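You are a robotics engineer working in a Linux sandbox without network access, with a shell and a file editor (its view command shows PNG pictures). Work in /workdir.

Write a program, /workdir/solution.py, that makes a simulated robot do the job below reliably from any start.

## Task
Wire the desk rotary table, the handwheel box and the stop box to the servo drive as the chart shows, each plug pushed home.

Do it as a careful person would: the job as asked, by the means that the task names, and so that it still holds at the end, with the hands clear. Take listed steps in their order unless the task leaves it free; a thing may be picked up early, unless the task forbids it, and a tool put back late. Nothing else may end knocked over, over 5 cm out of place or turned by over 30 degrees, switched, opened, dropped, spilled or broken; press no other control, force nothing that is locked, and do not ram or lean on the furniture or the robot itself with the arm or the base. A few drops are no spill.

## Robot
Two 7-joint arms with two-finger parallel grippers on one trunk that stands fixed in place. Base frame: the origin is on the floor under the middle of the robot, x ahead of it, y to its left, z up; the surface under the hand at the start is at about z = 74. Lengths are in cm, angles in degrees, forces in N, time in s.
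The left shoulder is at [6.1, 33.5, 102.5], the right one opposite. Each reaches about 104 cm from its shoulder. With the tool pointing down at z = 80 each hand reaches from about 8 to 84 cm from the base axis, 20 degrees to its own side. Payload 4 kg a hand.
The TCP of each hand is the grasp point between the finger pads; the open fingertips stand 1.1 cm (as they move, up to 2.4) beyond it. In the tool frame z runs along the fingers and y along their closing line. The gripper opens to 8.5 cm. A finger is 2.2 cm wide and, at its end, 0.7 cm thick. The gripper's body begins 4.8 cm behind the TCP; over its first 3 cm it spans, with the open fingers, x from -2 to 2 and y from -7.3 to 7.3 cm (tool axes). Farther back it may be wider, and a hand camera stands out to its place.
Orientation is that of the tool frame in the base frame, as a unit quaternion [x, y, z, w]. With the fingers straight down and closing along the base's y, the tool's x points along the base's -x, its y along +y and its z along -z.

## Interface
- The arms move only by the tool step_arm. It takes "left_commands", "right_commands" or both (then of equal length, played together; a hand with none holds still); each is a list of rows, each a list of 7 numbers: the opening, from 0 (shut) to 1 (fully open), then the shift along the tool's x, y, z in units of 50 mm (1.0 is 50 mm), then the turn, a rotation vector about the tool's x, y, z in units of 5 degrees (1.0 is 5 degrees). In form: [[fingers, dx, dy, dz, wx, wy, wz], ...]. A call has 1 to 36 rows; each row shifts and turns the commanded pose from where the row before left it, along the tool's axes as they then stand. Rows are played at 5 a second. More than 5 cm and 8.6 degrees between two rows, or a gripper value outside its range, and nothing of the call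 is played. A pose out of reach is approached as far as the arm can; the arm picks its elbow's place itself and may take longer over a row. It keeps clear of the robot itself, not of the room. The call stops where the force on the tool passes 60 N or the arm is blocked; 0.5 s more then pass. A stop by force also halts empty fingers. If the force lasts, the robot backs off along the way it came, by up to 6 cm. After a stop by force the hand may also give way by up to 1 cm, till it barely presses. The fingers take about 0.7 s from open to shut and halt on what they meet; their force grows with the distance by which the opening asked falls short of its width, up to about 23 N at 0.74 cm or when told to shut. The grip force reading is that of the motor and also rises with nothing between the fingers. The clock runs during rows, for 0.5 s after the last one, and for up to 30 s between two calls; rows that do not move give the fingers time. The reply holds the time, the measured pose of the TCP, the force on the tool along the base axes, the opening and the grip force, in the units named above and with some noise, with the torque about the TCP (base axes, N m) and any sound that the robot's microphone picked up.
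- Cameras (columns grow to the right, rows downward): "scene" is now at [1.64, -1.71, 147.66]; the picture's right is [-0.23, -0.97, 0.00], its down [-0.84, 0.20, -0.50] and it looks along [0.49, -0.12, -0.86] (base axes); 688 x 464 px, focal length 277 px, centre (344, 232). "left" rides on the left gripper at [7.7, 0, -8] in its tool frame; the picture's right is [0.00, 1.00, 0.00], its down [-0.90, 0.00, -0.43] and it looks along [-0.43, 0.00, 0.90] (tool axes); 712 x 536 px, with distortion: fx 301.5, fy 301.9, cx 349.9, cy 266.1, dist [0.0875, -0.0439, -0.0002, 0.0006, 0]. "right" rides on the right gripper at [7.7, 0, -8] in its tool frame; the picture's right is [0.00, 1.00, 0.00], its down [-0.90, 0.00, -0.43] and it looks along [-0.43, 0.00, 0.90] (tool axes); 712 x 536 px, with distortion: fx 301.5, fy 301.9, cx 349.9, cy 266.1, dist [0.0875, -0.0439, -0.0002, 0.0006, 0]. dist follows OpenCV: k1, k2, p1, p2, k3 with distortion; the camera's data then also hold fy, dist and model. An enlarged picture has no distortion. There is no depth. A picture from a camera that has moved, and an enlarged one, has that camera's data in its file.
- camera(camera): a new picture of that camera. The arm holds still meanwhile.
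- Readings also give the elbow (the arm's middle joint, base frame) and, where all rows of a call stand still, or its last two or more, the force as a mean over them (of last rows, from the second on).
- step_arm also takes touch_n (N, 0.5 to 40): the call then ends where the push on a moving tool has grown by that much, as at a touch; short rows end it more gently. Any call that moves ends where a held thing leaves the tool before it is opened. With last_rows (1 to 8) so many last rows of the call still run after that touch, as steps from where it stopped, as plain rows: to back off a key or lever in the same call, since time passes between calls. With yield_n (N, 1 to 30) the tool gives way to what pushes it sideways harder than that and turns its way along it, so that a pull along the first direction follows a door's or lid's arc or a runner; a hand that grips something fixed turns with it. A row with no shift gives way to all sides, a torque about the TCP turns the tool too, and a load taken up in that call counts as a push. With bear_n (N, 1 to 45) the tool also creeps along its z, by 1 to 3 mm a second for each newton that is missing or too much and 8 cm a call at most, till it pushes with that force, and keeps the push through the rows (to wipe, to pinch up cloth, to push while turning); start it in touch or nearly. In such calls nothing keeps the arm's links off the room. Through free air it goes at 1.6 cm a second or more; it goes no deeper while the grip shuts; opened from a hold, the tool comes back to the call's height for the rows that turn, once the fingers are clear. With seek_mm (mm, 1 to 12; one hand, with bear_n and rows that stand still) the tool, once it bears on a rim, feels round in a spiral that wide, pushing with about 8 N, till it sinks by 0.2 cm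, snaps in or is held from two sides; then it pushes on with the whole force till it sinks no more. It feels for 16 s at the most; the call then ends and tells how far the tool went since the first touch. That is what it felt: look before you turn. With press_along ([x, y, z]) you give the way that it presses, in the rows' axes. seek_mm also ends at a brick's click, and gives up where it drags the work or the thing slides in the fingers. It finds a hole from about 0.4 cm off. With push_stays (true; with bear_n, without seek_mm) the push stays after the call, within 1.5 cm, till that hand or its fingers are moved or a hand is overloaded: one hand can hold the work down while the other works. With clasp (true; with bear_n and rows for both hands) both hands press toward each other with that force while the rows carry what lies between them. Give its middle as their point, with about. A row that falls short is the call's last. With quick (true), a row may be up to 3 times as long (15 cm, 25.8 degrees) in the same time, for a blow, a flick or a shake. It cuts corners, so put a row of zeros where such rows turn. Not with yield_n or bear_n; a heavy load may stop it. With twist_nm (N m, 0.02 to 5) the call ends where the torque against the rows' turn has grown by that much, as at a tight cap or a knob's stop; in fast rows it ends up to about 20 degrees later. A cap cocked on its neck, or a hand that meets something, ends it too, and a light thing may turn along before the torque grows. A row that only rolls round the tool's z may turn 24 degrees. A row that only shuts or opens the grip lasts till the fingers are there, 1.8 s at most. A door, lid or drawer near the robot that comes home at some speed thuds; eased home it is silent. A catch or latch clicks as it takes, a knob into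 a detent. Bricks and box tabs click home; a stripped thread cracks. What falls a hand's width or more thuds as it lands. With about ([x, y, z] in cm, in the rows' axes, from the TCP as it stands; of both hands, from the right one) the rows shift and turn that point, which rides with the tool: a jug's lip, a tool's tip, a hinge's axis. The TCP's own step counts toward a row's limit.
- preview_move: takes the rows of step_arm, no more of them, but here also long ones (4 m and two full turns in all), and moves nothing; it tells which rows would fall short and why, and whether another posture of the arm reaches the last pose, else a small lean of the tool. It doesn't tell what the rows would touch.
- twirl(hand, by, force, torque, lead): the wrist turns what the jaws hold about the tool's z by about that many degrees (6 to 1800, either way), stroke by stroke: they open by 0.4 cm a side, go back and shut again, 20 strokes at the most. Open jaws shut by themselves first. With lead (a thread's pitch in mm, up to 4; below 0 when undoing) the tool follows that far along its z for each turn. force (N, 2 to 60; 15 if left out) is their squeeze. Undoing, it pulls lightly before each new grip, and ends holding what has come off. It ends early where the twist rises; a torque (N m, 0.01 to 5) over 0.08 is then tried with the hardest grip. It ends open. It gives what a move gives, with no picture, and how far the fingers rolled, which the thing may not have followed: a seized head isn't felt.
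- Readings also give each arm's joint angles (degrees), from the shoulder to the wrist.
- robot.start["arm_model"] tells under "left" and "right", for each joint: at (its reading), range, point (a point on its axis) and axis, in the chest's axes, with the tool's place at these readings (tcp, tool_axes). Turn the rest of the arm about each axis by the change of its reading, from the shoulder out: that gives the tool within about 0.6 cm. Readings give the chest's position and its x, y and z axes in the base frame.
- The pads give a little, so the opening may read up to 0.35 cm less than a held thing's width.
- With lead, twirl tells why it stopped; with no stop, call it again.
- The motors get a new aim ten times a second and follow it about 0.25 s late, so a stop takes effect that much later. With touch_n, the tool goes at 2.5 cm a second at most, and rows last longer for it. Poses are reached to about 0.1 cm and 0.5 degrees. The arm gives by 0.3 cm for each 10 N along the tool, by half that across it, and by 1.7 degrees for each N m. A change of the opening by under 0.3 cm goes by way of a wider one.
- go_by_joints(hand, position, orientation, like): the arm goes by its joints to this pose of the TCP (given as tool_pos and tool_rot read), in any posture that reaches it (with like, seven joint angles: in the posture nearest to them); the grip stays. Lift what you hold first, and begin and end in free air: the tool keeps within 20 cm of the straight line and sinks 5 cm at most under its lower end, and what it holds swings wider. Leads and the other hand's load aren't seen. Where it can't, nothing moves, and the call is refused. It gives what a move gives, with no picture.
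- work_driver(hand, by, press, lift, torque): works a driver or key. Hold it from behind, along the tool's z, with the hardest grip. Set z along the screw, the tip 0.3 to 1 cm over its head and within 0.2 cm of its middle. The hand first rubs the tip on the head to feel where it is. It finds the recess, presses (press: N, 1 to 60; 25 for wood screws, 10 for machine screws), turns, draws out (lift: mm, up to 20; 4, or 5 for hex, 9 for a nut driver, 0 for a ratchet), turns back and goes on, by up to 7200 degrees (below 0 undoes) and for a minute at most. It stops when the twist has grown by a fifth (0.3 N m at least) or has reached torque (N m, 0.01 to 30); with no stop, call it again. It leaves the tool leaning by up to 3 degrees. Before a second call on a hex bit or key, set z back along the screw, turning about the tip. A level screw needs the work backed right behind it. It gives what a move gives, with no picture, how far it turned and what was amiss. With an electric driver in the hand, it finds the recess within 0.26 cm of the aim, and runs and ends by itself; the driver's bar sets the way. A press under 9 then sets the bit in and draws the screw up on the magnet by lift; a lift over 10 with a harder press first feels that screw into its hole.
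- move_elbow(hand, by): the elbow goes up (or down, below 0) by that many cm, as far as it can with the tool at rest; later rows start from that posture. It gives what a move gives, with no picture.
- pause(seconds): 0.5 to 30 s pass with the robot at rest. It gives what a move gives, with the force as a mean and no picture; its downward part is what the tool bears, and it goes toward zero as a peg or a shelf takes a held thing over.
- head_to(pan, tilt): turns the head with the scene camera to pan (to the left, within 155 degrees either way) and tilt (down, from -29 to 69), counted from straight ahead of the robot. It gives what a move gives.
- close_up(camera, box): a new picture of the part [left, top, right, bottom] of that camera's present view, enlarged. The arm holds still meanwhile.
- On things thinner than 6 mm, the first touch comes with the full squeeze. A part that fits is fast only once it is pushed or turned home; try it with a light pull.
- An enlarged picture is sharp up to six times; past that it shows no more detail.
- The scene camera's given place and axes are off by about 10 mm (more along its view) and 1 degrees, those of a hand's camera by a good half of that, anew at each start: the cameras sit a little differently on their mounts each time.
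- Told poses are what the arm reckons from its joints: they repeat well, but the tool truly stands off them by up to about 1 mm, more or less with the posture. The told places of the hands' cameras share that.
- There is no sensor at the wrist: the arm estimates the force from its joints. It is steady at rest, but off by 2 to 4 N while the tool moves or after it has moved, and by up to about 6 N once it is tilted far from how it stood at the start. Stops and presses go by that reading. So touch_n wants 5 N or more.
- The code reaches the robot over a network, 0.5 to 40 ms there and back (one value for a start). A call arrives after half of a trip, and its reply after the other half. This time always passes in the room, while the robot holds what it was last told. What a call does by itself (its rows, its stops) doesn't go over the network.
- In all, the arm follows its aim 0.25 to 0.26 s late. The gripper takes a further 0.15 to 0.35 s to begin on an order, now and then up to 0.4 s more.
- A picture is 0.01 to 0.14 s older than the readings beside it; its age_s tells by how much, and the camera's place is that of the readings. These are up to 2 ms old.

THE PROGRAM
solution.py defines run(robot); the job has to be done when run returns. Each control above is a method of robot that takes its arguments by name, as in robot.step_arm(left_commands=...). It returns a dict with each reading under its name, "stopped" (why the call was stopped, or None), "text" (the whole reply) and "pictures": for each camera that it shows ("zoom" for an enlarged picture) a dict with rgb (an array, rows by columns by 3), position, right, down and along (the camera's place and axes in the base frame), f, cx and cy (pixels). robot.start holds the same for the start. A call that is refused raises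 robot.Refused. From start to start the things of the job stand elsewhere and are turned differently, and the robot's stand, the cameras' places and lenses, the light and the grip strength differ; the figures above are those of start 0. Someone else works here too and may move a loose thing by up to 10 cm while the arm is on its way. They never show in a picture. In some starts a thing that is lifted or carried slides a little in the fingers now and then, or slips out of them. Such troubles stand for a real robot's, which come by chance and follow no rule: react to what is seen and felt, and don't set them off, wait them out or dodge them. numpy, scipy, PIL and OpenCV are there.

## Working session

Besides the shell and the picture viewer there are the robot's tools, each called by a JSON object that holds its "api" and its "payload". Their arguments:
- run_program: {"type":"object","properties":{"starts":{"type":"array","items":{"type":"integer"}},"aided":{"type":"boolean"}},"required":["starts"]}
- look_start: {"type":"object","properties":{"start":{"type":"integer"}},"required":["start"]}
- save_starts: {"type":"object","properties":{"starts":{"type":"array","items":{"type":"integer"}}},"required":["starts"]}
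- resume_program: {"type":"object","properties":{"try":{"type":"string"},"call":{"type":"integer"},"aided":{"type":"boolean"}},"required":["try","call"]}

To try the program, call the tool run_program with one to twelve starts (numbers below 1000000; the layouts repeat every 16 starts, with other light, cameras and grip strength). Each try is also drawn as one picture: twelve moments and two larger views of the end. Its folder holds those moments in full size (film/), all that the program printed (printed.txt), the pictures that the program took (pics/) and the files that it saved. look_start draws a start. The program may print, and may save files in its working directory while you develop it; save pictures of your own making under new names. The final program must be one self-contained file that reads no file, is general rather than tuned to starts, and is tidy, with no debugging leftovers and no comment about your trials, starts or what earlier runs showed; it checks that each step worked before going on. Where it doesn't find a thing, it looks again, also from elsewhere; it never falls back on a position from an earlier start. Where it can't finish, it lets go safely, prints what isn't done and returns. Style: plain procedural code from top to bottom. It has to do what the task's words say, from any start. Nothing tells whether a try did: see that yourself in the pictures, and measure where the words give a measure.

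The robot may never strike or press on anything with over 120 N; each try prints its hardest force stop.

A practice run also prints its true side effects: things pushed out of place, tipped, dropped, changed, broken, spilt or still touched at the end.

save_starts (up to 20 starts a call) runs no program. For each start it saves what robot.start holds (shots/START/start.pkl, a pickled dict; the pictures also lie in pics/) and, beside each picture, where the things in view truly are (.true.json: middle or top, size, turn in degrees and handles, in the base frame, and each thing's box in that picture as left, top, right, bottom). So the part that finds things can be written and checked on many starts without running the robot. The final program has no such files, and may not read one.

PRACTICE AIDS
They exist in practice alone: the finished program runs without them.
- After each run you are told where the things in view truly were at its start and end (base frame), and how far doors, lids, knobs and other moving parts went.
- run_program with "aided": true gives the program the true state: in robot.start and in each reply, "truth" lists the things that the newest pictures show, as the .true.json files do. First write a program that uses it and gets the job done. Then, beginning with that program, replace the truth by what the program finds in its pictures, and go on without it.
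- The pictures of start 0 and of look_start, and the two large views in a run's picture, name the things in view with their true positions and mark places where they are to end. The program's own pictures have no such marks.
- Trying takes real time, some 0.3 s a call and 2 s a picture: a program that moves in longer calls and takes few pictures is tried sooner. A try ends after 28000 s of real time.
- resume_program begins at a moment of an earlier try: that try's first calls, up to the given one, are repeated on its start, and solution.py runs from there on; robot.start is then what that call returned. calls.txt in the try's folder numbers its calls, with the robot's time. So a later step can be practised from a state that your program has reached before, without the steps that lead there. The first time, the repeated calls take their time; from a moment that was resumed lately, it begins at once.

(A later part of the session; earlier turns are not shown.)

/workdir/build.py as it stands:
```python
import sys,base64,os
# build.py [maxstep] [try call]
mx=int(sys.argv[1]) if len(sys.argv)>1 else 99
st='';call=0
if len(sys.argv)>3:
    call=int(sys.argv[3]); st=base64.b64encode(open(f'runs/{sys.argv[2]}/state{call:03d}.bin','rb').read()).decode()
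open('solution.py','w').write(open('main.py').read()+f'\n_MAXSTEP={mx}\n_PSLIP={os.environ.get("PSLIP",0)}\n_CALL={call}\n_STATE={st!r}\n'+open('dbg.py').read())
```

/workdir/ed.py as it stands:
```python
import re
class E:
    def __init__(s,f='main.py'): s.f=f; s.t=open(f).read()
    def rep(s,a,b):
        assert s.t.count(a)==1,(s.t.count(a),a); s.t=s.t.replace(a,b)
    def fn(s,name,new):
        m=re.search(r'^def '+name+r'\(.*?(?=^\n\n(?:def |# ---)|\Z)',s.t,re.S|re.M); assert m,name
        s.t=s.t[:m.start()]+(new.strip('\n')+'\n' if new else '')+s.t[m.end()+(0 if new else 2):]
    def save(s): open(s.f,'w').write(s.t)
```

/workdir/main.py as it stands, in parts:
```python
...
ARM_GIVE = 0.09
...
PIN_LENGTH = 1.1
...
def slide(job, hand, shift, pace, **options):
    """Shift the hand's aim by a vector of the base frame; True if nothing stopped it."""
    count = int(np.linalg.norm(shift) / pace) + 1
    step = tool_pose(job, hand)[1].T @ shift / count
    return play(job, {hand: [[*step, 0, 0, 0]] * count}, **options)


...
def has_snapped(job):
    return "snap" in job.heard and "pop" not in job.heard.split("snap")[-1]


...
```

```bash
cd /workdir && python3 - <<'E'
from ed import E
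e=E()
e.rep('''    """Feel for the hole if the pin rests on its rim, then push; True once the plug has snapped home."""''',
'''    """Feel for the hole if the pin rests on its rim, then push the plug to its stop; True if it snapped in."""''')
e.rep('''        if short < PIN_LENGTH - 0.25 and not has_snapped(job):
            if slide(job, hand, (max(short, 0) + ARM_GIVE * force) * inward, 0.25, touch_n=force):
                slide(job, hand, -0.9 * ARM_GIVE * force * inward, 0.5)
    return has_snapped(job)
''','''        if short < PIN_LENGTH - 0.25 or has_snapped(job):
            if slide(job, hand, (max(short, 0) + ARM_GIVE * force) * inward, 0.25, touch_n=force):
                slide(job, hand, -0.9 * ARM_GIVE * force * inward, 0.5)
        if has_snapped(job):
            return True
    return False
''')
e.save()
E
cp main.py main_v10.py; diff main_v9.py main.py; awk 'length>120' main.py | wc -l
python3 build.py && cat >> solution.py <<'E'
_ss = sight_socket
def sight_socket(job, view, socket):
    _ST['k'] = _ST.get('k', 0) + 1
    return _ss(job, view, socket) + 0.3 * np.array([0, np.cos(_ST['k'] * 2.4), np.sin(_ST['k'] * 2.4)])
E
```

```text
1038c1038
<     """Feel for the hole if the pin rests on its rim, then push; True once the plug has snapped home."""
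---
>     """Feel for the hole if the pin rests on its rim, then push the plug to its stop; True if it snapped in."""
1046c1046
<         if short < PIN_LENGTH - 0.25 and not has_snapped(job):
---
>         if short < PIN_LENGTH - 0.25 or has_snapped(job):
1049c1049,1051
<     return has_snapped(job)
---
>         if has_snapped(job):
>             return True
>     return False
0
```

{"api": "run_program", "payload": {"starts": [304814], "aided": true}}

```text
start 304814: the program ran to its end; ended at 472 s after 293 calls; force stops 0; side effects: none; picture: runs/034_start304814/film.png
truly, at the start (base frame, cm): orange lead middle [59.6, 3.3, 74.3]; orange plug middle [59.5, 25.5, 74.7], turned 0.0 degrees; orange plug middle [60.0, -18.9, 74.7], turned 0.0 degrees; green lead middle [50.1, 9.8, 74.3]; green plug middle [50.0, 32.0, 74.7], turned 0.0 degrees; green plug middle [50.5, -12.4, 74.7], turned 0.0 degrees; blue lead middle [47.7, -5.8, 74.3]; blue plug middle [45.4, 16.3, 74.7], turned 6.0 degrees; blue plug middle [50.3, -27.9, 74.7], turned 6.0 degrees; yellow lead middle [55.7, 12.4, 74.3]; yellow plug middle [55.6, 34.6, 74.7], turned 0.0 degrees; yellow plug middle [56.0, -9.8, 74.7], turned 0.0 degrees
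truly, at the end (base frame, cm): orange lead middle [52.1, 18.6, 76.7]; orange plug middle [62.7, 30.1, 78.2], turned -50.0 degrees; orange plug middle [62.7, 7.0, 78.2], turned 107.0 degrees; green lead middle [51.0, 18.4, 76.0]; green plug middle [62.7, 23.9, 78.1], turned -165.0 degrees; green plug middle [62.7, 13.0, 78.2], turned 87.0 degrees; blue lead middle [51.0, -10.1, 76.3]; blue plug middle [62.7, -5.0, 78.3], turned -6.0 degrees; blue plug middle [62.7, -15.5, 78.3], turned -170.0 degrees; yellow lead middle [53.0, -12.4, 76.2]; yellow plug middle [62.7, 1.0, 78.2], turned -22.0 degrees; yellow plug middle [62.7, -25.7, 78.3], turned 157.0 degrees; magnet rotor middle [46.5, 65.0, 76.1], turned -90.0 degrees; cracked disc middle [44.5, -69.0, 74.8], turned -90.0 degrees; new disc middle [54.5, -61.0, 76.2], turned -90.0 degrees; disc carrier middle [54.5, -61.0, 75.1], turned -90.0 degrees
All plugs are home.
```

```bash
cd /workdir && cp main.py solution.py && cmp solution.py main_v10.py && echo restored; R=$(ls -d runs/*_start304814 | tail -1); echo $R; grep "seek_mm\|'touch_n': 18\|'touch_n': 26\|plugged" $R/log.txt | sed -E 's/^ +\. ([0-9]+) [0-9.]+ (.) \[([0-9.]+)[^]]*\] F \[([-0-9.]+)[^{]*(\{[^}]*\})[^H]*(HEARD.*)?/\1 \2 x\3 F\4 \5 \6/' | cut -c1-80
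```

```text
restored
runs/034_start304814
145 r x61.63 F-2.70 {'bear_n': 12, 'seek_mm': 4} 
146 r x62.07 F-0.10 {'touch_n': 18} HEARD snap
  plugged True
154 l x61.54 F-3.40 {'bear_n': 12, 'seek_mm': 4} 
155 l x62.00 F-5.10 {'touch_n': 18} HEARD snap
  plugged True
186 r x61.68 F-2.90 {'bear_n': 12, 'seek_mm': 4} 
187 r x62.07 F-2.80 {'touch_n': 18} HEARD snap
  plugged True
195 l x61.70 F-3.10 {'bear_n': 12, 'seek_mm': 4} 
196 l x62.13 F-1.80 {'touch_n': 18} HEARD snap
  plugged True
227 l x61.62 F-2.50 {'bear_n': 12, 'seek_mm': 4} 
228 l x62.06 F-2.80 {'touch_n': 18} HEARD snap
  plugged True
236 r x61.73 F-1.50 {'bear_n': 12, 'seek_mm': 4} 
237 r x62.16 F-2.50 {'touch_n': 18} HEARD snap
  plugged True
268 l x61.59 F-3.20 {'bear_n': 12, 'seek_mm': 4} 
269 l x62.01 F-3.70 {'touch_n': 18} HEARD snap
  plugged True
277 r x61.81 F-2.40 {'bear_n': 12, 'seek_mm': 4} 
278 r x62.25 F-4.20 {'touch_n': 18} HEARD snap
  plugged True
```

```bash
cd /workdir && cmp solution.py main_v10.py && cmp main.py solution.py && python3 -m py_compile solution.py && echo clean; grep -nE "open\(|imwrite|pickle|truth" solution.py
```

```text
clean
```

{"api": "run_program", "payload": {"starts": [304814,72000,136001,200002,264003,328004,392005,456006,520007,584008,648009,712010], "aided": false}}

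```text
start 304814: the program ran to its end; ended at 454 s after 285 calls; force stops 0; side effects: none; picture: runs/035_start304814/film.png
truly, at the start (base frame, cm): orange lead middle [59.6, 3.3, 74.3]; orange plug middle [59.5, 25.5, 74.7], turned 0.0 degrees; orange plug middle [60.0, -18.9, 74.7], turned 0.0 degrees; green lead middle [50.1, 9.8, 74.3]; green plug middle [50.0, 32.0, 74.7], turned 0.0 degrees; green plug middle [50.5, -12.4, 74.7], turned 0.0 degrees; blue lead middle [47.7, -5.8, 74.3]; blue plug middle [45.4, 16.3, 74.7], turned 6.0 degrees; blue plug middle [50.3, -27.9, 74.7], turned 6.0 degrees; yellow lead middle [55.7, 12.4, 74.3]; yellow plug middle [55.6, 34.6, 74.7], turned 0.0 degrees; yellow plug middle [56.0, -9.8, 74.7], turned 0.0 degrees
truly, at the end (base frame, cm): orange lead middle [52.1, 18.5, 76.6]; orange plug middle [62.7, 30.1, 78.2], turned -87.0 degrees; orange plug middle [62.7, 7.0, 78.2], turned 86.0 degrees; green lead middle [51.0, 18.4, 76.0]; green plug middle [62.7, 23.9, 78.2], turned 137.0 degrees; green plug middle [62.7, 13.0, 78.2], turned 87.0 degrees; blue lead middle [51.0, -10.1, 76.1]; blue plug middle [62.7, -5.0, 78.2], turned -102.0 degrees; blue plug middle [62.7, -15.5, 78.2], turned -69.0 degrees; yellow lead middle [53.0, -12.3, 76.0]; yellow plug middle [62.7, 1.0, 78.2], turned 165.0 degrees; yellow plug middle [62.7, -25.7, 78.2], turned 38.0 degrees; magnet rotor middle [46.5, 65.0, 76.1], turned -90.0 degrees; cracked disc middle [44.5, -69.0, 74.8], turned -90.0 degrees; new disc middle [54.5, -61.0, 76.2], turned -90.0 degrees; disc carrier middle [54.5, -61.0, 75.1], turned -90.0 degrees
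All plugs are home.

start 72000: the program ran to its end; ended at 433 s after 285 calls; force stops 0; side effects: none; picture: runs/035_start72000/film.png
truly, at the start (base frame, cm): orange lead middle [43.0, -11.6, 74.3]; orange plug middle [46.2, 10.4, 74.7], turned -9.0 degrees; orange plug middle [41.6, -33.7, 74.7], turned 1.0 degrees; green lead middle [40.3, -1.5, 74.3]; green plug middle [45.2, 20.2, 74.7], turned -13.0 degrees; green plug middle [35.7, -23.2, 74.7], turned -13.0 degrees; blue lead middle [39.1, -18.7, 74.3]; blue plug middle [39.8, 3.5, 74.7], turned 77.0 degrees; blue plug middle [38.9, -40.9, 74.7], turned 2.0 degrees; yellow lead middle [27.9, -21.8, 74.3]; yellow plug middle [29.9, 0.4, 74.7], turned -5.0 degrees; yellow plug middle [26.1, -43.9, 74.7], turned -5.0 degrees; wiring chart middle [70.5, -7.4, 91.4], turned -80.0 degrees
truly, at the end (base frame, cm): orange lead middle [37.1, 3.5, 76.5]; orange plug middle [47.7, 15.1, 78.2], turned -119.0 degrees; orange plug middle [47.7, -8.0, 78.2], turned 50.0 degrees; green lead middle [36.0, 3.4, 76.0]; green plug middle [47.7, 8.9, 78.1], turned -166.0 degrees; green plug middle [47.7, -2.0, 78.2], turned 44.0 degrees; blue lead middle [36.1, -25.1, 76.0]; blue plug middle [47.7, -20.0, 78.2], turned -154.0 degrees; blue plug middle [47.7, -30.5, 78.2], turned 41.0 degrees; yellow lead middle [37.8, -27.2, 76.7]; yellow plug middle [47.7, -14.0, 78.1], turned -162.0 degrees; yellow plug middle [47.7, -40.7, 78.2], turned -73.0 degrees; magnet rotor middle [31.5, 50.0, 76.1], turned -90.0 degrees; motor stator middle [42.5, 71.0, 77.6], turned -90.0 degrees; new disc middle [39.5, -76.0, 76.2], turned -90.0 degrees; disc carrier middle [39.5, -76.0, 75.1], turned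 -90.0 degrees
All plugs are home.

start 136001: the program ran to its end; ended at 467 s after 302 calls; force stops 0; side effects: none; picture: runs/035_start136001/film.png
truly, at the start (base frame, cm): orange lead middle [60.0, 14.1, 74.3]; orange plug middle [61.8, 36.2, 74.7], turned -5.0 degrees; orange plug middle [58.6, -8.1, 74.7], turned -5.0 degrees; green lead middle [53.0, 14.3, 74.3]; green plug middle [53.5, 36.5, 74.7], turned -2.0 degrees; green plug middle [53.7, -7.9, 74.7], turned 4.0 degrees; blue lead middle [49.3, -11.0, 74.3]; blue plug middle [46.3, 11.0, 74.7], turned 8.0 degrees; blue plug middle [52.6, -32.9, 74.7], turned 8.0 degrees; yellow lead middle [50.2, 1.7, 74.3]; yellow plug middle [48.4, 23.8, 74.7], turned 3.0 degrees; yellow plug middle [52.5, -20.5, 74.7], turned 5.0 degrees
truly, at the end (base frame, cm): orange lead middle [52.1, 18.4, 76.5]; orange plug middle [62.7, 30.1, 78.2], turned -95.0 degrees; orange plug middle [62.7, 7.0, 78.2], turned 79.0 degrees; green lead middle [51.0, 18.4, 76.1]; green plug middle [62.7, 23.9, 78.2], turned -99.0 degrees; green plug middle [62.7, 13.0, 78.2], turned 92.0 degrees; blue lead middle [51.0, -10.1, 76.1]; blue plug middle [62.7, -5.0, 78.2], turned -147.0 degrees; blue plug middle [62.7, -15.5, 78.1], turned 8.0 degrees; yellow lead middle [53.0, -12.3, 76.1]; yellow plug middle [62.7, 1.0, 78.2], turned 177.0 degrees; yellow plug middle [62.7, -25.7, 78.2], turned 99.0 degrees; magnet rotor middle [46.5, 65.0, 76.1], turned -90.0 degrees; cracked disc middle [44.5, -69.0, 74.8], turned -90.0 degrees; new disc middle [54.5, -61.0, 76.2], turned -90.0 degrees; disc carrier middle [54.5, -61.0, 75.1], turned -90.0 degrees
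All plugs are home.

start 200002: the program ran to its end; ended at 394 s after 262 calls; force stops 0; side effects: none; picture: runs/035_start200002/film.png
truly, at the start (base frame, cm): orange lead middle [48.3, -10.9, 74.4]; orange plug middle [46.8, 11.2, 74.8], turned 96.0 degrees; orange plug middle [49.0, -33.1, 74.7], turned 2.0 degrees; green lead middle [47.2, 0.4, 74.3]; green plug middle [49.2, 22.5, 74.7], turned -5.0 degrees; green plug middle [45.4, -21.7, 74.7], turned -6.0 degrees; blue lead middle [37.4, -12.4, 74.3]; blue plug middle [38.2, 9.7, 74.7], turned -2.0 degrees; blue plug middle [37.0, -34.6, 74.7], turned -2.0 degrees; yellow lead middle [30.0, -16.2, 74.3]; yellow plug middle [29.1, 6.0, 74.7], turned 2.0 degrees; yellow plug middle [31.2, -38.4, 74.7], turned 2.0 degrees; wiring chart middle [73.6, 1.5, 91.4], turned -85.0 degrees
truly, at the end (base frame, cm): orange lead middle [42.1, 8.5, 76.5]; orange plug middle [52.7, 20.1, 78.2], turned 163.0 degrees; orange plug middle [52.7, -3.0, 78.2], turned -4.0 degrees; green lead middle [41.1, 8.3, 75.9]; green plug middle [52.7, 13.9, 78.2], turned -95.0 degrees; green plug middle [52.7, 3.0, 78.2], turned 11.0 degrees; blue lead middle [41.1, -20.1, 76.0]; blue plug middle [52.7, -15.0, 78.2], turned 165.0 degrees; blue plug middle [52.7, -25.5, 78.2], turned -9.0 degrees; yellow lead middle [42.8, -22.3, 76.7]; yellow plug middle [52.7, -9.0, 78.2], turned -161.0 degrees; yellow plug middle [52.7, -35.7, 78.2], turned 25.0 degrees; magnet rotor middle [36.5, 55.0, 76.1], turned -90.0 degrees; new disc middle [44.5, -71.0, 76.2], turned -90.0 degrees; disc carrier middle [44.5, -71.0, 75.1], turned -90.0 degrees; cracked disc middle [34.5, -79.0, 74.8], turned -90.0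 degrees
All plugs are home.

start 264003: the program ran to its end; ended at 443 s after 286 calls; force stops 0; side effects: none; picture: runs/035_start264003/film.png
truly, at the start (base frame, cm): orange lead middle [44.7, -1.4, 74.6]; orange plug middle [47.5, 20.6, 74.7], turned 4.0 degrees; orange plug middle [41.5, -23.3, 74.7], turned -6.0 degrees; green lead middle [47.4, 6.5, 74.3]; green plug middle [50.5, 28.3, 74.7], turned -6.0 degrees; green plug middle [45.4, -15.5, 74.7], turned -4.0 degrees; blue lead middle [44.2, 5.6, 74.4]; blue plug middle [38.3, 27.0, 74.7], turned 15.0 degrees; blue plug middle [50.2, -15.7, 74.7], turned 14.0 degrees; yellow lead middle [29.9, -5.8, 74.3]; yellow plug middle [30.5, 16.4, 74.7], turned -2.0 degrees; yellow plug middle [29.5, -27.9, 74.7], turned -2.0 degrees; wiring chart middle [76.1, -4.1, 91.4], turned -88.0 degrees
truly, at the end (base frame, cm): orange lead middle [42.1, 18.5, 76.5]; orange plug middle [52.7, 30.1, 78.2], turned -127.0 degrees; orange plug middle [52.7, 7.0, 78.2], turned 64.0 degrees; green lead middle [41.0, 18.3, 76.0]; green plug middle [52.7, 23.9, 78.2], turned 179.0 degrees; green plug middle [52.7, 13.0, 78.2], turned -7.0 degrees; blue lead middle [41.1, -10.1, 76.0]; blue plug middle [52.7, -5.0, 78.2], turned 154.0 degrees; blue plug middle [52.7, -15.5, 78.2], turned 14.0 degrees; yellow lead middle [42.8, -12.3, 76.7]; yellow plug middle [52.7, 1.0, 78.2], turned -173.0 degrees; yellow plug middle [52.7, -25.7, 78.2], turned 6.0 degrees; magnet rotor middle [36.5, 65.0, 76.1], turned -90.0 degrees; cracked disc middle [34.5, -69.0, 74.8], turned -90.0 degrees; new disc middle [44.5, -61.0, 76.2], turned -90.0 degrees; disc carrier middle [44.5, -61.0, 75.1], turned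 -90.0 degrees
All plugs are home.

start 328004: the program ran to its end; ended at 441 s after 285 calls; force stops 0; side effects: none; picture: runs/035_start328004/film.png
truly, at the start (base frame, cm): orange lead middle [52.8, -8.7, 74.3]; orange plug middle [54.1, 13.2, 74.7], turned 10.0 degrees; orange plug middle [49.1, -30.5, 74.7], turned -10.0 degrees; green lead middle [51.3, 8.3, 74.3]; green plug middle [54.3, 30.3, 74.7], turned -6.0 degrees; green plug middle [46.2, -13.2, 74.7], turned -21.0 degrees; blue lead middle [42.6, -3.4, 74.3]; blue plug middle [41.4, 18.8, 74.7], turned 3.0 degrees; blue plug middle [44.1, -25.5, 74.7], turned 3.0 degrees; yellow lead middle [33.4, -6.5, 74.3]; yellow plug middle [33.3, 15.7, 74.7], turned 0.0 degrees; yellow plug middle [33.7, -28.7, 74.7], turned 0.0 degrees; wiring chart middle [80.4, -13.9, 91.4], turned -98.0 degrees
truly, at the end (base frame, cm): orange lead middle [47.1, 8.5, 76.6]; orange plug middle [57.7, 20.1, 78.2], turned 73.0 degrees; orange plug middle [57.7, -3.0, 78.2], turned -67.0 degrees; green lead middle [46.0, 8.4, 76.1]; green plug middle [57.7, 13.9, 78.2], turned 38.0 degrees; green plug middle [57.7, 3.0, 78.2], turned -61.0 degrees; blue lead middle [46.1, -20.1, 76.1]; blue plug middle [57.7, -15.0, 78.2], turned 90.0 degrees; blue plug middle [57.7, -25.5, 78.2], turned -7.0 degrees; yellow lead middle [47.8, -22.2, 76.8]; yellow plug middle [57.7, -9.0, 78.2], turned -179.0 degrees; yellow plug middle [57.7, -35.7, 78.2], turned -167.0 degrees; magnet rotor middle [41.5, 55.0, 76.1], turned -90.0 degrees; cracked disc middle [39.5, -79.0, 74.8], turned -90.0 degrees; new disc middle [49.5, -71.0, 76.2], turned -90.0 degrees; disc carrier middle [49.5, -71.0,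 75.1], turned -90.0 degrees
All plugs are home.

start 392005: the program ran to its end; ended at 433 s after 276 calls; force stops 0; side effects: none; picture: runs/035_start392005/film.png
truly, at the start (base frame, cm): orange lead middle [60.9, 5.1, 74.3]; orange plug middle [60.6, 27.3, 74.7], turned 1.0 degrees; orange plug middle [61.4, -17.1, 74.7], turned 1.0 degrees; green lead middle [52.9, 6.9, 74.3]; green plug middle [49.9, 28.7, 74.7], turned 10.0 degrees; green plug middle [57.0, -14.9, 74.7], turned 11.0 degrees; blue lead middle [46.7, -16.2, 74.3]; blue plug middle [46.5, 6.0, 74.7], turned 1.0 degrees; blue plug middle [47.2, -38.4, 74.7], turned 1.0 degrees; yellow lead middle [50.4, -2.7, 74.3]; yellow plug middle [48.0, 19.2, 74.7], turned 0.0 degrees; yellow plug middle [55.4, -24.2, 74.7], turned 11.0 degrees; wiring chart middle [88.8, -12.8, 91.4], turned -93.0 degrees
truly, at the end (base frame, cm): orange lead middle [52.1, 8.4, 76.4]; orange plug middle [62.7, 20.1, 78.2], turned -152.0 degrees; orange plug middle [62.7, -3.0, 78.2], turned -83.0 degrees; green lead middle [51.0, 8.4, 76.0]; green plug middle [62.7, 13.9, 78.2], turned -159.0 degrees; green plug middle [62.7, 3.0, 78.2], turned 132.0 degrees; blue lead middle [51.0, -20.1, 76.1]; blue plug middle [62.7, -15.0, 78.2], turned 91.0 degrees; blue plug middle [62.7, -25.5, 78.2], turned 128.0 degrees; yellow lead middle [52.8, -22.3, 76.7]; yellow plug middle [62.7, -9.0, 78.2], turned 96.0 degrees; yellow plug middle [62.7, -35.7, 78.2], turned 27.0 degrees; magnet rotor middle [46.5, 55.0, 76.1], turned -90.0 degrees; cracked disc middle [44.5, -79.0, 74.8], turned -90.0 degrees; new disc middle [54.5, -71.0, 76.2], turned -90.0 degrees; disc carrier middle [54.5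, -71.0, 75.1], turned -90.0 degrees
All plugs are home.

start 456006: the program ran to its end; ended at 393 s after 262 calls; force stops 0; side effects: none; picture: runs/035_start456006/film.png
truly, at the start (base frame, cm): orange lead middle [43.4, -15.7, 74.3]; orange plug middle [44.5, 6.5, 74.7], turned -3.0 degrees; orange plug middle [42.5, -37.9, 74.7], turned -3.0 degrees; green lead middle [36.3, -5.5, 74.3]; green plug middle [32.9, 16.4, 74.7], turned 9.0 degrees; green plug middle [39.9, -27.2, 74.7], turned 7.0 degrees; blue lead middle [33.7, -13.3, 74.4]; blue plug middle [35.7, 8.5, 74.7], turned 7.0 degrees; blue plug middle [35.1, -34.9, 74.7], turned 17.0 degrees; yellow lead middle [26.9, -24.4, 74.3]; yellow plug middle [29.7, -2.4, 74.7], turned -8.0 degrees; yellow plug middle [24.3, -46.4, 74.7], turned -8.0 degrees; wiring chart middle [74.2, -7.7, 91.4], turned -93.0 degrees
truly, at the end (base frame, cm): orange lead middle [37.1, 3.5, 76.5]; orange plug middle [47.7, 15.1, 78.2], turned 82.0 degrees; orange plug middle [47.7, -8.0, 78.2], turned -84.0 degrees; green lead middle [36.0, 3.3, 76.0]; green plug middle [47.7, 8.9, 78.2], turned -96.0 degrees; green plug middle [47.7, -2.0, 78.1], turned -7.0 degrees; blue lead middle [36.0, -25.1, 76.0]; blue plug middle [47.7, -20.0, 78.2], turned -32.0 degrees; blue plug middle [47.7, -30.5, 78.1], turned -3.0 degrees; yellow lead middle [37.8, -27.2, 76.7]; yellow plug middle [47.7, -14.0, 78.2], turned -80.0 degrees; yellow plug middle [47.7, -40.7, 78.2], turned -64.0 degrees; magnet rotor middle [31.5, 50.0, 76.1], turned -90.0 degrees; motor stator middle [42.5, 71.0, 77.6], turned -90.0 degrees; new disc middle [39.5, -76.0, 76.2], turned -90.0 degrees; disc carrier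 middle [39.5, -76.0, 75.1], turned -90.0 degrees
All plugs are home.

start 520007: the program ran to its end; ended at 397 s after 265 calls; force stops 0; side effects: none; picture: runs/035_start520007/film.png
truly, at the start (base frame, cm): orange lead middle [44.6, 20.8, 74.3]; orange plug middle [46.7, 42.9, 74.7], turned -5.0 degrees; orange plug middle [42.8, -1.3, 74.7], turned -5.0 degrees; green lead middle [38.6, 21.4, 74.3]; green plug middle [41.7, 43.4, 74.7], turned -8.0 degrees; green plug middle [35.8, -0.6, 74.7], turned -8.0 degrees; blue lead middle [44.9, 4.2, 74.3]; blue plug middle [43.1, 26.3, 74.8], turned 94.0 degrees; blue plug middle [45.4, -18.0, 74.7], turned 1.0 degrees; yellow lead middle [30.4, -2.0, 74.3]; yellow plug middle [25.1, 19.6, 74.7], turned 14.0 degrees; yellow plug middle [36.0, -23.4, 74.7], turned 14.0 degrees; wiring chart middle [73.3, 9.4, 91.4], turned -95.0 degrees
truly, at the end (base frame, cm): orange lead middle [37.1, 23.5, 76.6]; orange plug middle [47.7, 35.1, 78.2], turned 78.0 degrees; orange plug middle [47.7, 12.0, 78.2], turned -92.0 degrees; green lead middle [36.0, 23.3, 76.1]; green plug middle [47.7, 28.9, 78.2], turned 132.0 degrees; green plug middle [47.7, 18.0, 78.2], turned -124.0 degrees; blue lead middle [36.0, -5.1, 76.1]; blue plug middle [47.7, 0.0, 78.2], turned 93.0 degrees; blue plug middle [47.7, -10.5, 78.2], turned 103.0 degrees; yellow lead middle [37.8, -7.3, 76.8]; yellow plug middle [47.7, 6.0, 78.2], turned -101.0 degrees; yellow plug middle [47.7, -20.7, 78.2], turned 90.0 degrees; cracked disc middle [29.5, -64.0, 74.8], turned -90.0 degrees; new disc middle [39.5, -56.0, 76.2], turned -90.0 degrees; magnet rotor middle [31.5, 70.0, 76.1], turned -90.0 degrees; disc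 carrier middle [39.5, -56.0, 75.1], turned -90.0 degrees
All plugs are home.

start 584008: the program ran to its end; ended at 456 s after 299 calls; force stops 0; side effects: none; picture: runs/035_start584008/film.png
truly, at the start (base frame, cm): orange lead middle [51.8, -4.3, 74.3]; orange plug middle [51.8, 17.9, 74.7], turned 0.0 degrees; orange plug middle [52.1, -26.5, 74.7], turned 0.0 degrees; green lead middle [40.6, 3.4, 74.6]; green plug middle [46.4, 24.4, 74.7], turned -12.0 degrees; green plug middle [40.0, -18.1, 74.7], turned 16.0 degrees; blue lead middle [44.0, -7.1, 74.3]; blue plug middle [42.1, 14.6, 74.7], turned 104.0 degrees; blue plug middle [42.0, -29.2, 74.7], turned -9.0 degrees; yellow lead middle [37.4, -11.8, 74.3]; yellow plug middle [40.2, 10.3, 74.7], turned -44.0 degrees; yellow plug middle [34.8, -33.8, 74.7], turned -8.0 degrees; wiring chart middle [78.0, -1.1, 91.4], turned -94.0 degrees
truly, at the end (base frame, cm): orange lead middle [47.1, 8.5, 76.5]; orange plug middle [57.7, 20.1, 78.2], turned 147.0 degrees; orange plug middle [57.7, -3.0, 78.2], turned 47.0 degrees; green lead middle [46.0, 8.4, 76.0]; green plug middle [57.7, 13.9, 78.2], turned 171.0 degrees; green plug middle [57.7, 3.0, 78.2], turned -48.0 degrees; blue lead middle [46.0, -20.2, 76.1]; blue plug middle [57.7, -15.0, 78.2], turned 101.0 degrees; blue plug middle [57.7, -25.5, 78.2], turned -19.0 degrees; yellow lead middle [48.0, -22.4, 76.0]; yellow plug middle [57.7, -9.0, 78.2], turned 164.0 degrees; yellow plug middle [57.7, -35.7, 78.2], turned -5.0 degrees; magnet rotor middle [41.5, 55.0, 76.1], turned -90.0 degrees; cracked disc middle [39.5, -79.0, 74.8], turned -90.0 degrees; new disc middle [49.5, -71.0, 76.2], turned -90.0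 degrees; disc carrier middle [49.5, -71.0, 75.1], turned -90.0 degrees
All plugs are home.

start 648009: the program ran to its end; ended at 401 s after 262 calls; force stops 0; side effects: none; picture: runs/035_start648009/film.png
truly, at the start (base frame, cm): orange lead middle [49.0, 4.6, 74.3]; orange plug middle [48.0, 26.7, 74.7], turned -1.0 degrees; orange plug middle [50.1, -17.5, 74.7], turned -1.0 degrees; green lead middle [45.6, -4.1, 74.5]; green plug middle [50.6, 17.5, 74.7], turned -9.0 degrees; green plug middle [40.4, -25.8, 74.7], turned 165.0 degrees; blue lead middle [34.6, 3.0, 74.3]; blue plug middle [32.9, 25.1, 74.7], turned 4.0 degrees; blue plug middle [36.6, -19.1, 74.7], turned 4.0 degrees; yellow lead middle [40.2, -16.0, 74.3]; yellow plug middle [36.4, 5.8, 74.7], turned 4.0 degrees; yellow plug middle [45.6, -37.5, 74.7], turned 13.0 degrees; wiring chart middle [76.9, 8.8, 91.4], turned -92.0 degrees
truly, at the end (base frame, cm): orange lead middle [42.2, 13.4, 76.4]; orange plug middle [52.7, 25.1, 78.2], turned -99.0 degrees; orange plug middle [52.7, 2.0, 78.2], turned -89.0 degrees; green lead middle [41.1, 13.1, 75.9]; green plug middle [52.7, 18.9, 78.2], turned 96.0 degrees; green plug middle [52.7, 8.0, 78.1], turned 13.0 degrees; blue lead middle [41.0, -15.1, 76.1]; blue plug middle [52.7, -10.0, 78.2], turned -75.0 degrees; blue plug middle [52.7, -20.5, 78.2], turned -17.0 degrees; yellow lead middle [43.0, -17.4, 76.0]; yellow plug middle [52.7, -4.0, 78.2], turned 119.0 degrees; yellow plug middle [52.7, -30.7, 78.2], turned 62.0 degrees; magnet rotor middle [36.5, 60.0, 76.1], turned -90.0 degrees; new disc middle [44.5, -66.0, 76.2], turned -90.0 degrees; cracked disc middle [34.5, -74.0, 74.8], turned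 -90.0 degrees; disc carrier middle [44.5, -66.0, 75.1], turned -90.0 degrees
All plugs are home.

start 712010: the program ran to its end; ended at 461 s after 295 calls; force stops 0; side effects: none; picture: runs/035_start712010/film.png
truly, at the start (base frame, cm): orange lead middle [45.7, 3.7, 74.3]; orange plug middle [46.6, 25.8, 74.8], turned 85.0 degrees; orange plug middle [44.8, -18.5, 74.7], turned -3.0 degrees; green lead middle [47.8, 22.6, 74.3]; green plug middle [54.5, 43.7, 74.7], turned -19.0 degrees; green plug middle [41.2, 1.3, 74.7], turned -19.0 degrees; blue lead middle [35.7, 13.8, 74.3]; blue plug middle [33.5, 35.9, 74.7], turned 6.0 degrees; blue plug middle [38.2, -8.2, 74.7], turned 6.0 degrees; yellow lead middle [31.4, -3.7, 74.3]; yellow plug middle [32.3, 18.5, 74.7], turned -3.0 degrees; yellow plug middle [30.7, -25.8, 74.7], turned -3.0 degrees; wiring chart middle [75.2, 19.1, 91.4], turned -83.0 degrees
truly, at the end (base frame, cm): orange lead middle [42.1, 23.5, 76.4]; orange plug middle [52.7, 35.1, 78.2], turned 176.0 degrees; orange plug middle [52.7, 12.0, 78.2], turned 16.0 degrees; green lead middle [41.1, 23.4, 75.9]; green plug middle [52.7, 28.9, 78.2], turned -95.0 degrees; green plug middle [52.7, 18.0, 78.2], turned 56.0 degrees; blue lead middle [41.0, -5.1, 76.0]; blue plug middle [52.7, 0.0, 78.2], turned 122.0 degrees; blue plug middle [52.7, -10.5, 78.2], turned 26.0 degrees; yellow lead middle [42.8, -7.3, 76.7]; yellow plug middle [52.7, 6.0, 78.2], turned 132.0 degrees; yellow plug middle [52.7, -20.7, 78.2], turned -31.0 degrees; cracked disc middle [34.5, -64.0, 74.8], turned -90.0 degrees; magnet rotor middle [36.5, 70.0, 76.1], turned -90.0 degrees; new disc middle [44.5, -56.0, 76.2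], turned -90.0 degrees; disc carrier middle [44.5, -56.0, 75.1], turned -90.0 degrees
All plugs are home.
```

{"api": "run_program", "payload": {"starts": [776011,840012,904013,968014,984015], "aided": false}}

```text
start 776011: the program ran to its end; ended at 765 s after 513 calls; force stops 0; side effects: none; picture: runs/036_start776011/film.png
truly, at the start (base frame, cm): orange lead middle [43.3, -15.7, 74.3]; orange plug middle [43.1, 6.4, 74.8], turned 89.0 degrees; orange plug middle [44.5, -37.7, 74.7], turned 1.0 degrees; green lead middle [38.6, 10.4, 74.5]; green plug middle [33.6, 31.6, 74.7], turned 16.0 degrees; green plug middle [47.5, -9.6, 74.8], turned 114.0 degrees; blue lead middle [44.5, -2.3, 74.4]; blue plug middle [44.8, 19.7, 74.7], turned 1.0 degrees; blue plug middle [46.1, -24.3, 74.7], turned 7.0 degrees; yellow lead middle [28.1, -7.9, 74.3]; yellow plug middle [30.9, 14.1, 74.7], turned -8.0 degrees; yellow plug middle [25.4, -30.0, 74.7], turned -8.0 degrees; wiring chart middle [69.2, -6.3, 91.4], turned -92.0 degrees
truly, at the end (base frame, cm): orange lead middle [27.6, 17.2, 74.7]; orange plug middle [25.4, 39.1, 74.8], turned 7.0 degrees; orange plug middle [25.8, -4.6, 74.8], turned 163.0 degrees; green lead middle [36.0, 9.0, 76.2]; green plug middle [47.7, 13.9, 78.2], turned -66.0 degrees; green plug middle [47.7, 3.0, 78.2], turned 58.0 degrees; blue lead middle [36.1, -20.1, 76.1]; blue plug middle [47.7, -15.0, 78.2], turned 107.0 degrees; blue plug middle [47.7, -25.5, 78.2], turned 143.0 degrees; yellow lead middle [37.8, -22.3, 76.8]; yellow plug middle [47.7, -9.0, 78.2], turned 86.0 degrees; yellow plug middle [47.7, -35.7, 78.2], turned -101.0 degrees; magnet rotor middle [31.5, 55.0, 76.1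], turned -90.0 degrees; new disc middle [39.5, -71.0, 76.2], turned -90.0 degrees; disc carrier middle [39.5, -71.0, 75.1], turned -90.0 degrees; cracked disc middle [29.5, -79.0, 74.8], turned -90.0 degrees
Not done: no plug is home in the device socket of the orange lead, the drive socket of the orange lead.

start 840012: the program ran to its end; ended at 414 s after 265 calls; force stops 0; side effects: none; picture: runs/036_start840012/film.png
truly, at the start (base frame, cm): orange lead middle [49.7, -6.5, 74.3]; orange plug middle [50.0, 15.7, 74.7], turned -1.0 degrees; orange plug middle [49.8, -28.7, 74.7], turned -1.0 degrees; green lead middle [45.7, 3.4, 74.3]; green plug middle [46.1, 25.6, 74.7], turned -1.0 degrees; green plug middle [45.6, -18.8, 74.7], turned -1.0 degrees; blue lead middle [39.4, -23.1, 74.3]; blue plug middle [38.5, -1.0, 74.7], turned 2.0 degrees; blue plug middle [40.7, -45.3, 74.7], turned 2.0 degrees; yellow lead middle [31.7, -4.0, 74.3]; yellow plug middle [33.4, 18.1, 74.7], turned -5.0 degrees; yellow plug middle [30.2, -26.1, 74.7], turned -5.0 degrees; wiring chart middle [79.7, -14.7, 91.4], turned -93.0 degrees
truly, at the end (base frame, cm): orange lead middle [42.4, 3.2, 75.8]; orange plug middle [52.7, 15.1, 78.2], turned -95.0 degrees; orange plug middle [52.7, -8.0, 78.2], turned -87.0 degrees; green lead middle [41.0, 3.3, 76.2]; green plug middle [52.7, 8.9, 78.2], turned -24.0 degrees; green plug middle [52.7, -2.0, 78.2], turned 4.0 degrees; blue lead middle [41.0, -25.1, 76.0]; blue plug middle [52.7, -20.0, 78.2], turned 101.0 degrees; blue plug middle [52.7, -30.5, 78.2], turned 50.0 degrees; yellow lead middle [42.8, -27.3, 76.7]; yellow plug middle [52.7, -14.0, 78.2], turned 122.0 degrees; yellow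 plug middle [52.7, -40.7, 78.2], turned -13.0 degrees; magnet rotor middle [36.5, 50.0, 76.1], turned -90.0 degrees; motor stator middle [47.5, 71.0, 77.6], turned -90.0 degrees; new disc middle [44.5, -76.0, 76.2], turned -90.0 degrees; disc carrier middle [44.5, -76.0, 75.1], turned -90.0 degrees
All plugs are home.

start 904013: the program ran to its end; ended at 426 s after 285 calls; force stops 0; side effects: none; picture: runs/036_start904013/film.png
truly, at the start (base frame, cm): orange lead middle [40.7, -12.1, 74.6]; orange plug middle [43.1, 9.9, 74.7], turned -4.0 degrees; orange plug middle [40.6, -34.3, 74.7], turned -176.0 degrees; green lead middle [38.3, -6.5, 74.4]; green plug middle [36.9, 14.8, 74.7], turned -13.0 degrees; green plug middle [46.1, -27.0, 74.7], turned -161.0 degrees; blue lead middle [29.6, -20.8, 74.3]; blue plug middle [30.0, 1.4, 74.7], turned -1.0 degrees; blue plug middle [29.5, -43.0, 74.7], turned -1.0 degrees; yellow lead middle [25.4, -20.1, 74.3]; yellow plug middle [26.9, 2.0, 74.7], turned -4.0 degrees; yellow plug middle [24.2, -42.3, 74.7], turned -4.0 degrees; wiring chart middle [70.4, -18.0, 91.4], turned -94.0 degrees
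truly, at the end (base frame, cm): orange lead middle [37.1, 3.5, 76.6]; orange plug middle [47.7, 15.1, 78.2], turned 88.0 degrees; orange plug middle [47.7, -8.0, 78.2], turned -111.0 degrees; green lead middle [36.1, 3.4, 76.1]; green plug middle [47.7, 8.9, 78.2], turned -84.0 degrees; green plug middle [47.7, -2.0, 78.2], turned -50.0 degrees; blue lead middle [36.1, -25.1, 76.1]; blue plug middle [47.7, -20.0, 78.2], turned -134.0 degrees; blue plug middle [47.7, -30.5, 78.2], turned -110.0 degrees; yellow lead middle [37.8, -27.3, 76.8]; yellow plug middle [47.7, -14.0, 78.2], turned 85.0 degrees; yellow plug middle [47.7, -40.7, 78.2], turned 82.0 degrees; magnet rotor middle [31.5, 50.0, 76.1], turned -90.0 degrees; motor stator middle [42.5, 71.0, 77.6], turned -90.0 degrees; new disc middle [39.5, -76.0, 76.2], turned -90.0 degrees; disc carrier middle [39.5, -76.0, 75.1], turned -90.0 degrees
All plugs are home.

start 968014: the program ran to its end; ended at 453 s after 285 calls; force stops 0; side effects: none; picture: runs/036_start968014/film.png
truly, at the start (base frame, cm): orange lead middle [59.6, 3.3, 74.3]; orange plug middle [59.5, 25.5, 74.7], turned 0.0 degrees; orange plug middle [60.0, -18.9, 74.7], turned 0.0 degrees; green lead middle [50.1, 9.8, 74.3]; green plug middle [50.0, 32.0, 74.7], turned 0.0 degrees; green plug middle [50.5, -12.4, 74.7], turned 0.0 degrees; blue lead middle [47.7, -5.8, 74.3]; blue plug middle [45.4, 16.3, 74.7], turned 6.0 degrees; blue plug middle [50.3, -27.9, 74.7], turned 6.0 degrees; yellow lead middle [55.7, 12.4, 74.3]; yellow plug middle [55.6, 34.6, 74.7], turned 0.0 degrees; yellow plug middle [56.0, -9.8, 74.7], turned 0.0 degrees
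truly, at the end (base frame, cm): orange lead middle [52.1, 18.5, 76.5]; orange plug middle [62.7, 30.1, 78.2], turned 135.0 degrees; orange plug middle [62.7, 7.0, 78.2], turned 78.0 degrees; green lead middle [51.0, 18.4, 76.0]; green plug middle [62.7, 23.9, 78.2], turned -174.0 degrees; green plug middle [62.7, 13.0, 78.2], turned 86.0 degrees; blue lead middle [51.0, -10.1, 76.1]; blue plug middle [62.7, -5.0, 78.2], turned 156.0 degrees; blue plug middle [62.7, -15.5, 78.2], turned 52.0 degrees; yellow lead middle [53.0, -12.3, 76.0]; yellow plug middle [62.7, 1.0, 78.2], turned 155.0 degrees; yellow plug middle [62.7, -25.7, 78.2], turned 17.0 degrees; magnet rotor middle [46.5, 65.0, 76.1], turned -90.0 degrees; cracked disc middle [44.5, -69.0, 74.8], turned -90.0 degrees; new disc middle [54.5, -61.0, 76.2], turned -90.0 degrees; disc carrier middle [54.5, -61.0, 75.1], turned -90.0 degrees
All plugs are home.

start 984015: the program ran to its end; ended at 478 s after 309 calls; force stops 0; side effects: none; picture: runs/036_start984015/film.png
truly, at the start (base frame, cm): orange lead middle [59.1, 3.0, 74.3]; orange plug middle [57.4, 25.2, 74.7], turned 4.0 degrees; orange plug middle [61.1, -19.1, 74.7], turned 4.0 degrees; green lead middle [53.4, 10.9, 74.3]; green plug middle [49.8, 32.8, 74.7], turned 9.0 degrees; green plug middle [57.4, -11.0, 74.7], turned 9.0 degrees; blue lead middle [46.3, -5.4, 74.3]; blue plug middle [42.4, 16.5, 74.7], turned 12.0 degrees; blue plug middle [48.3, -27.5, 74.7], turned 1.0 degrees; yellow lead middle [47.9, 6.9, 74.3]; yellow plug middle [44.6, 28.8, 74.7], turned 8.0 degrees; yellow plug middle [50.9, -14.9, 74.7], turned 0.0 degrees; magnet rotor middle [46.5, 70.0, 76.1], turned -90.0 degrees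; motor cover middle [64.0, 66.5, 75.0], turned -70.0 degrees
truly, at the end (base frame, cm): orange lead middle [52.1, 23.5, 76.6]; orange plug middle [62.7, 35.1, 78.2], turned 85.0 degrees; orange plug middle [62.7, 12.0, 78.2], turned 91.0 degrees; green lead middle [51.0, 23.3, 76.0]; green plug middle [62.7, 28.9, 78.1], turned 177.0 degrees; green plug middle [62.7, 18.0, 78.2], turned 91.0 degrees; blue lead middle [51.0, -5.2, 76.2]; blue plug middle [62.7, 0.0, 78.2], turned 100.0 degrees; blue plug middle [62.7, -10.5, 78.2], turned 103.0 degrees; yellow lead middle [53.0, -7.4, 76.1]; yellow plug middle [62.7, 6.0, 78.2], turned -113.0 degrees; yellow plug middle [62.7, -20.7, 78.2], turned 39.0 degrees; cracked disc middle [44.5, -64.0, 74.8], turned -90.0 degrees; magnet rotor middle [46.5, 70.0, 76.1], turned -90.0 degrees; new disc middle [54.5, -56.0, 76.2], turned -90.0 degrees; disc carrier middle [54.5, -56.0, 75.1], turned -90.0 degrees
All plugs are home.
```

```bash
cd /workdir && cmp main.py solution.py && ls runs/036_start776011 && cat runs/036_start776011/printed.txt | head -40 && ls runs/036_start776011/pics | wc -l
```

```text
calls.txt
film
film.png
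pics
printed.txt
solution.py
Not done: no plug is home in the device socket of the orange lead, the drive socket of the orange lead.
380
```

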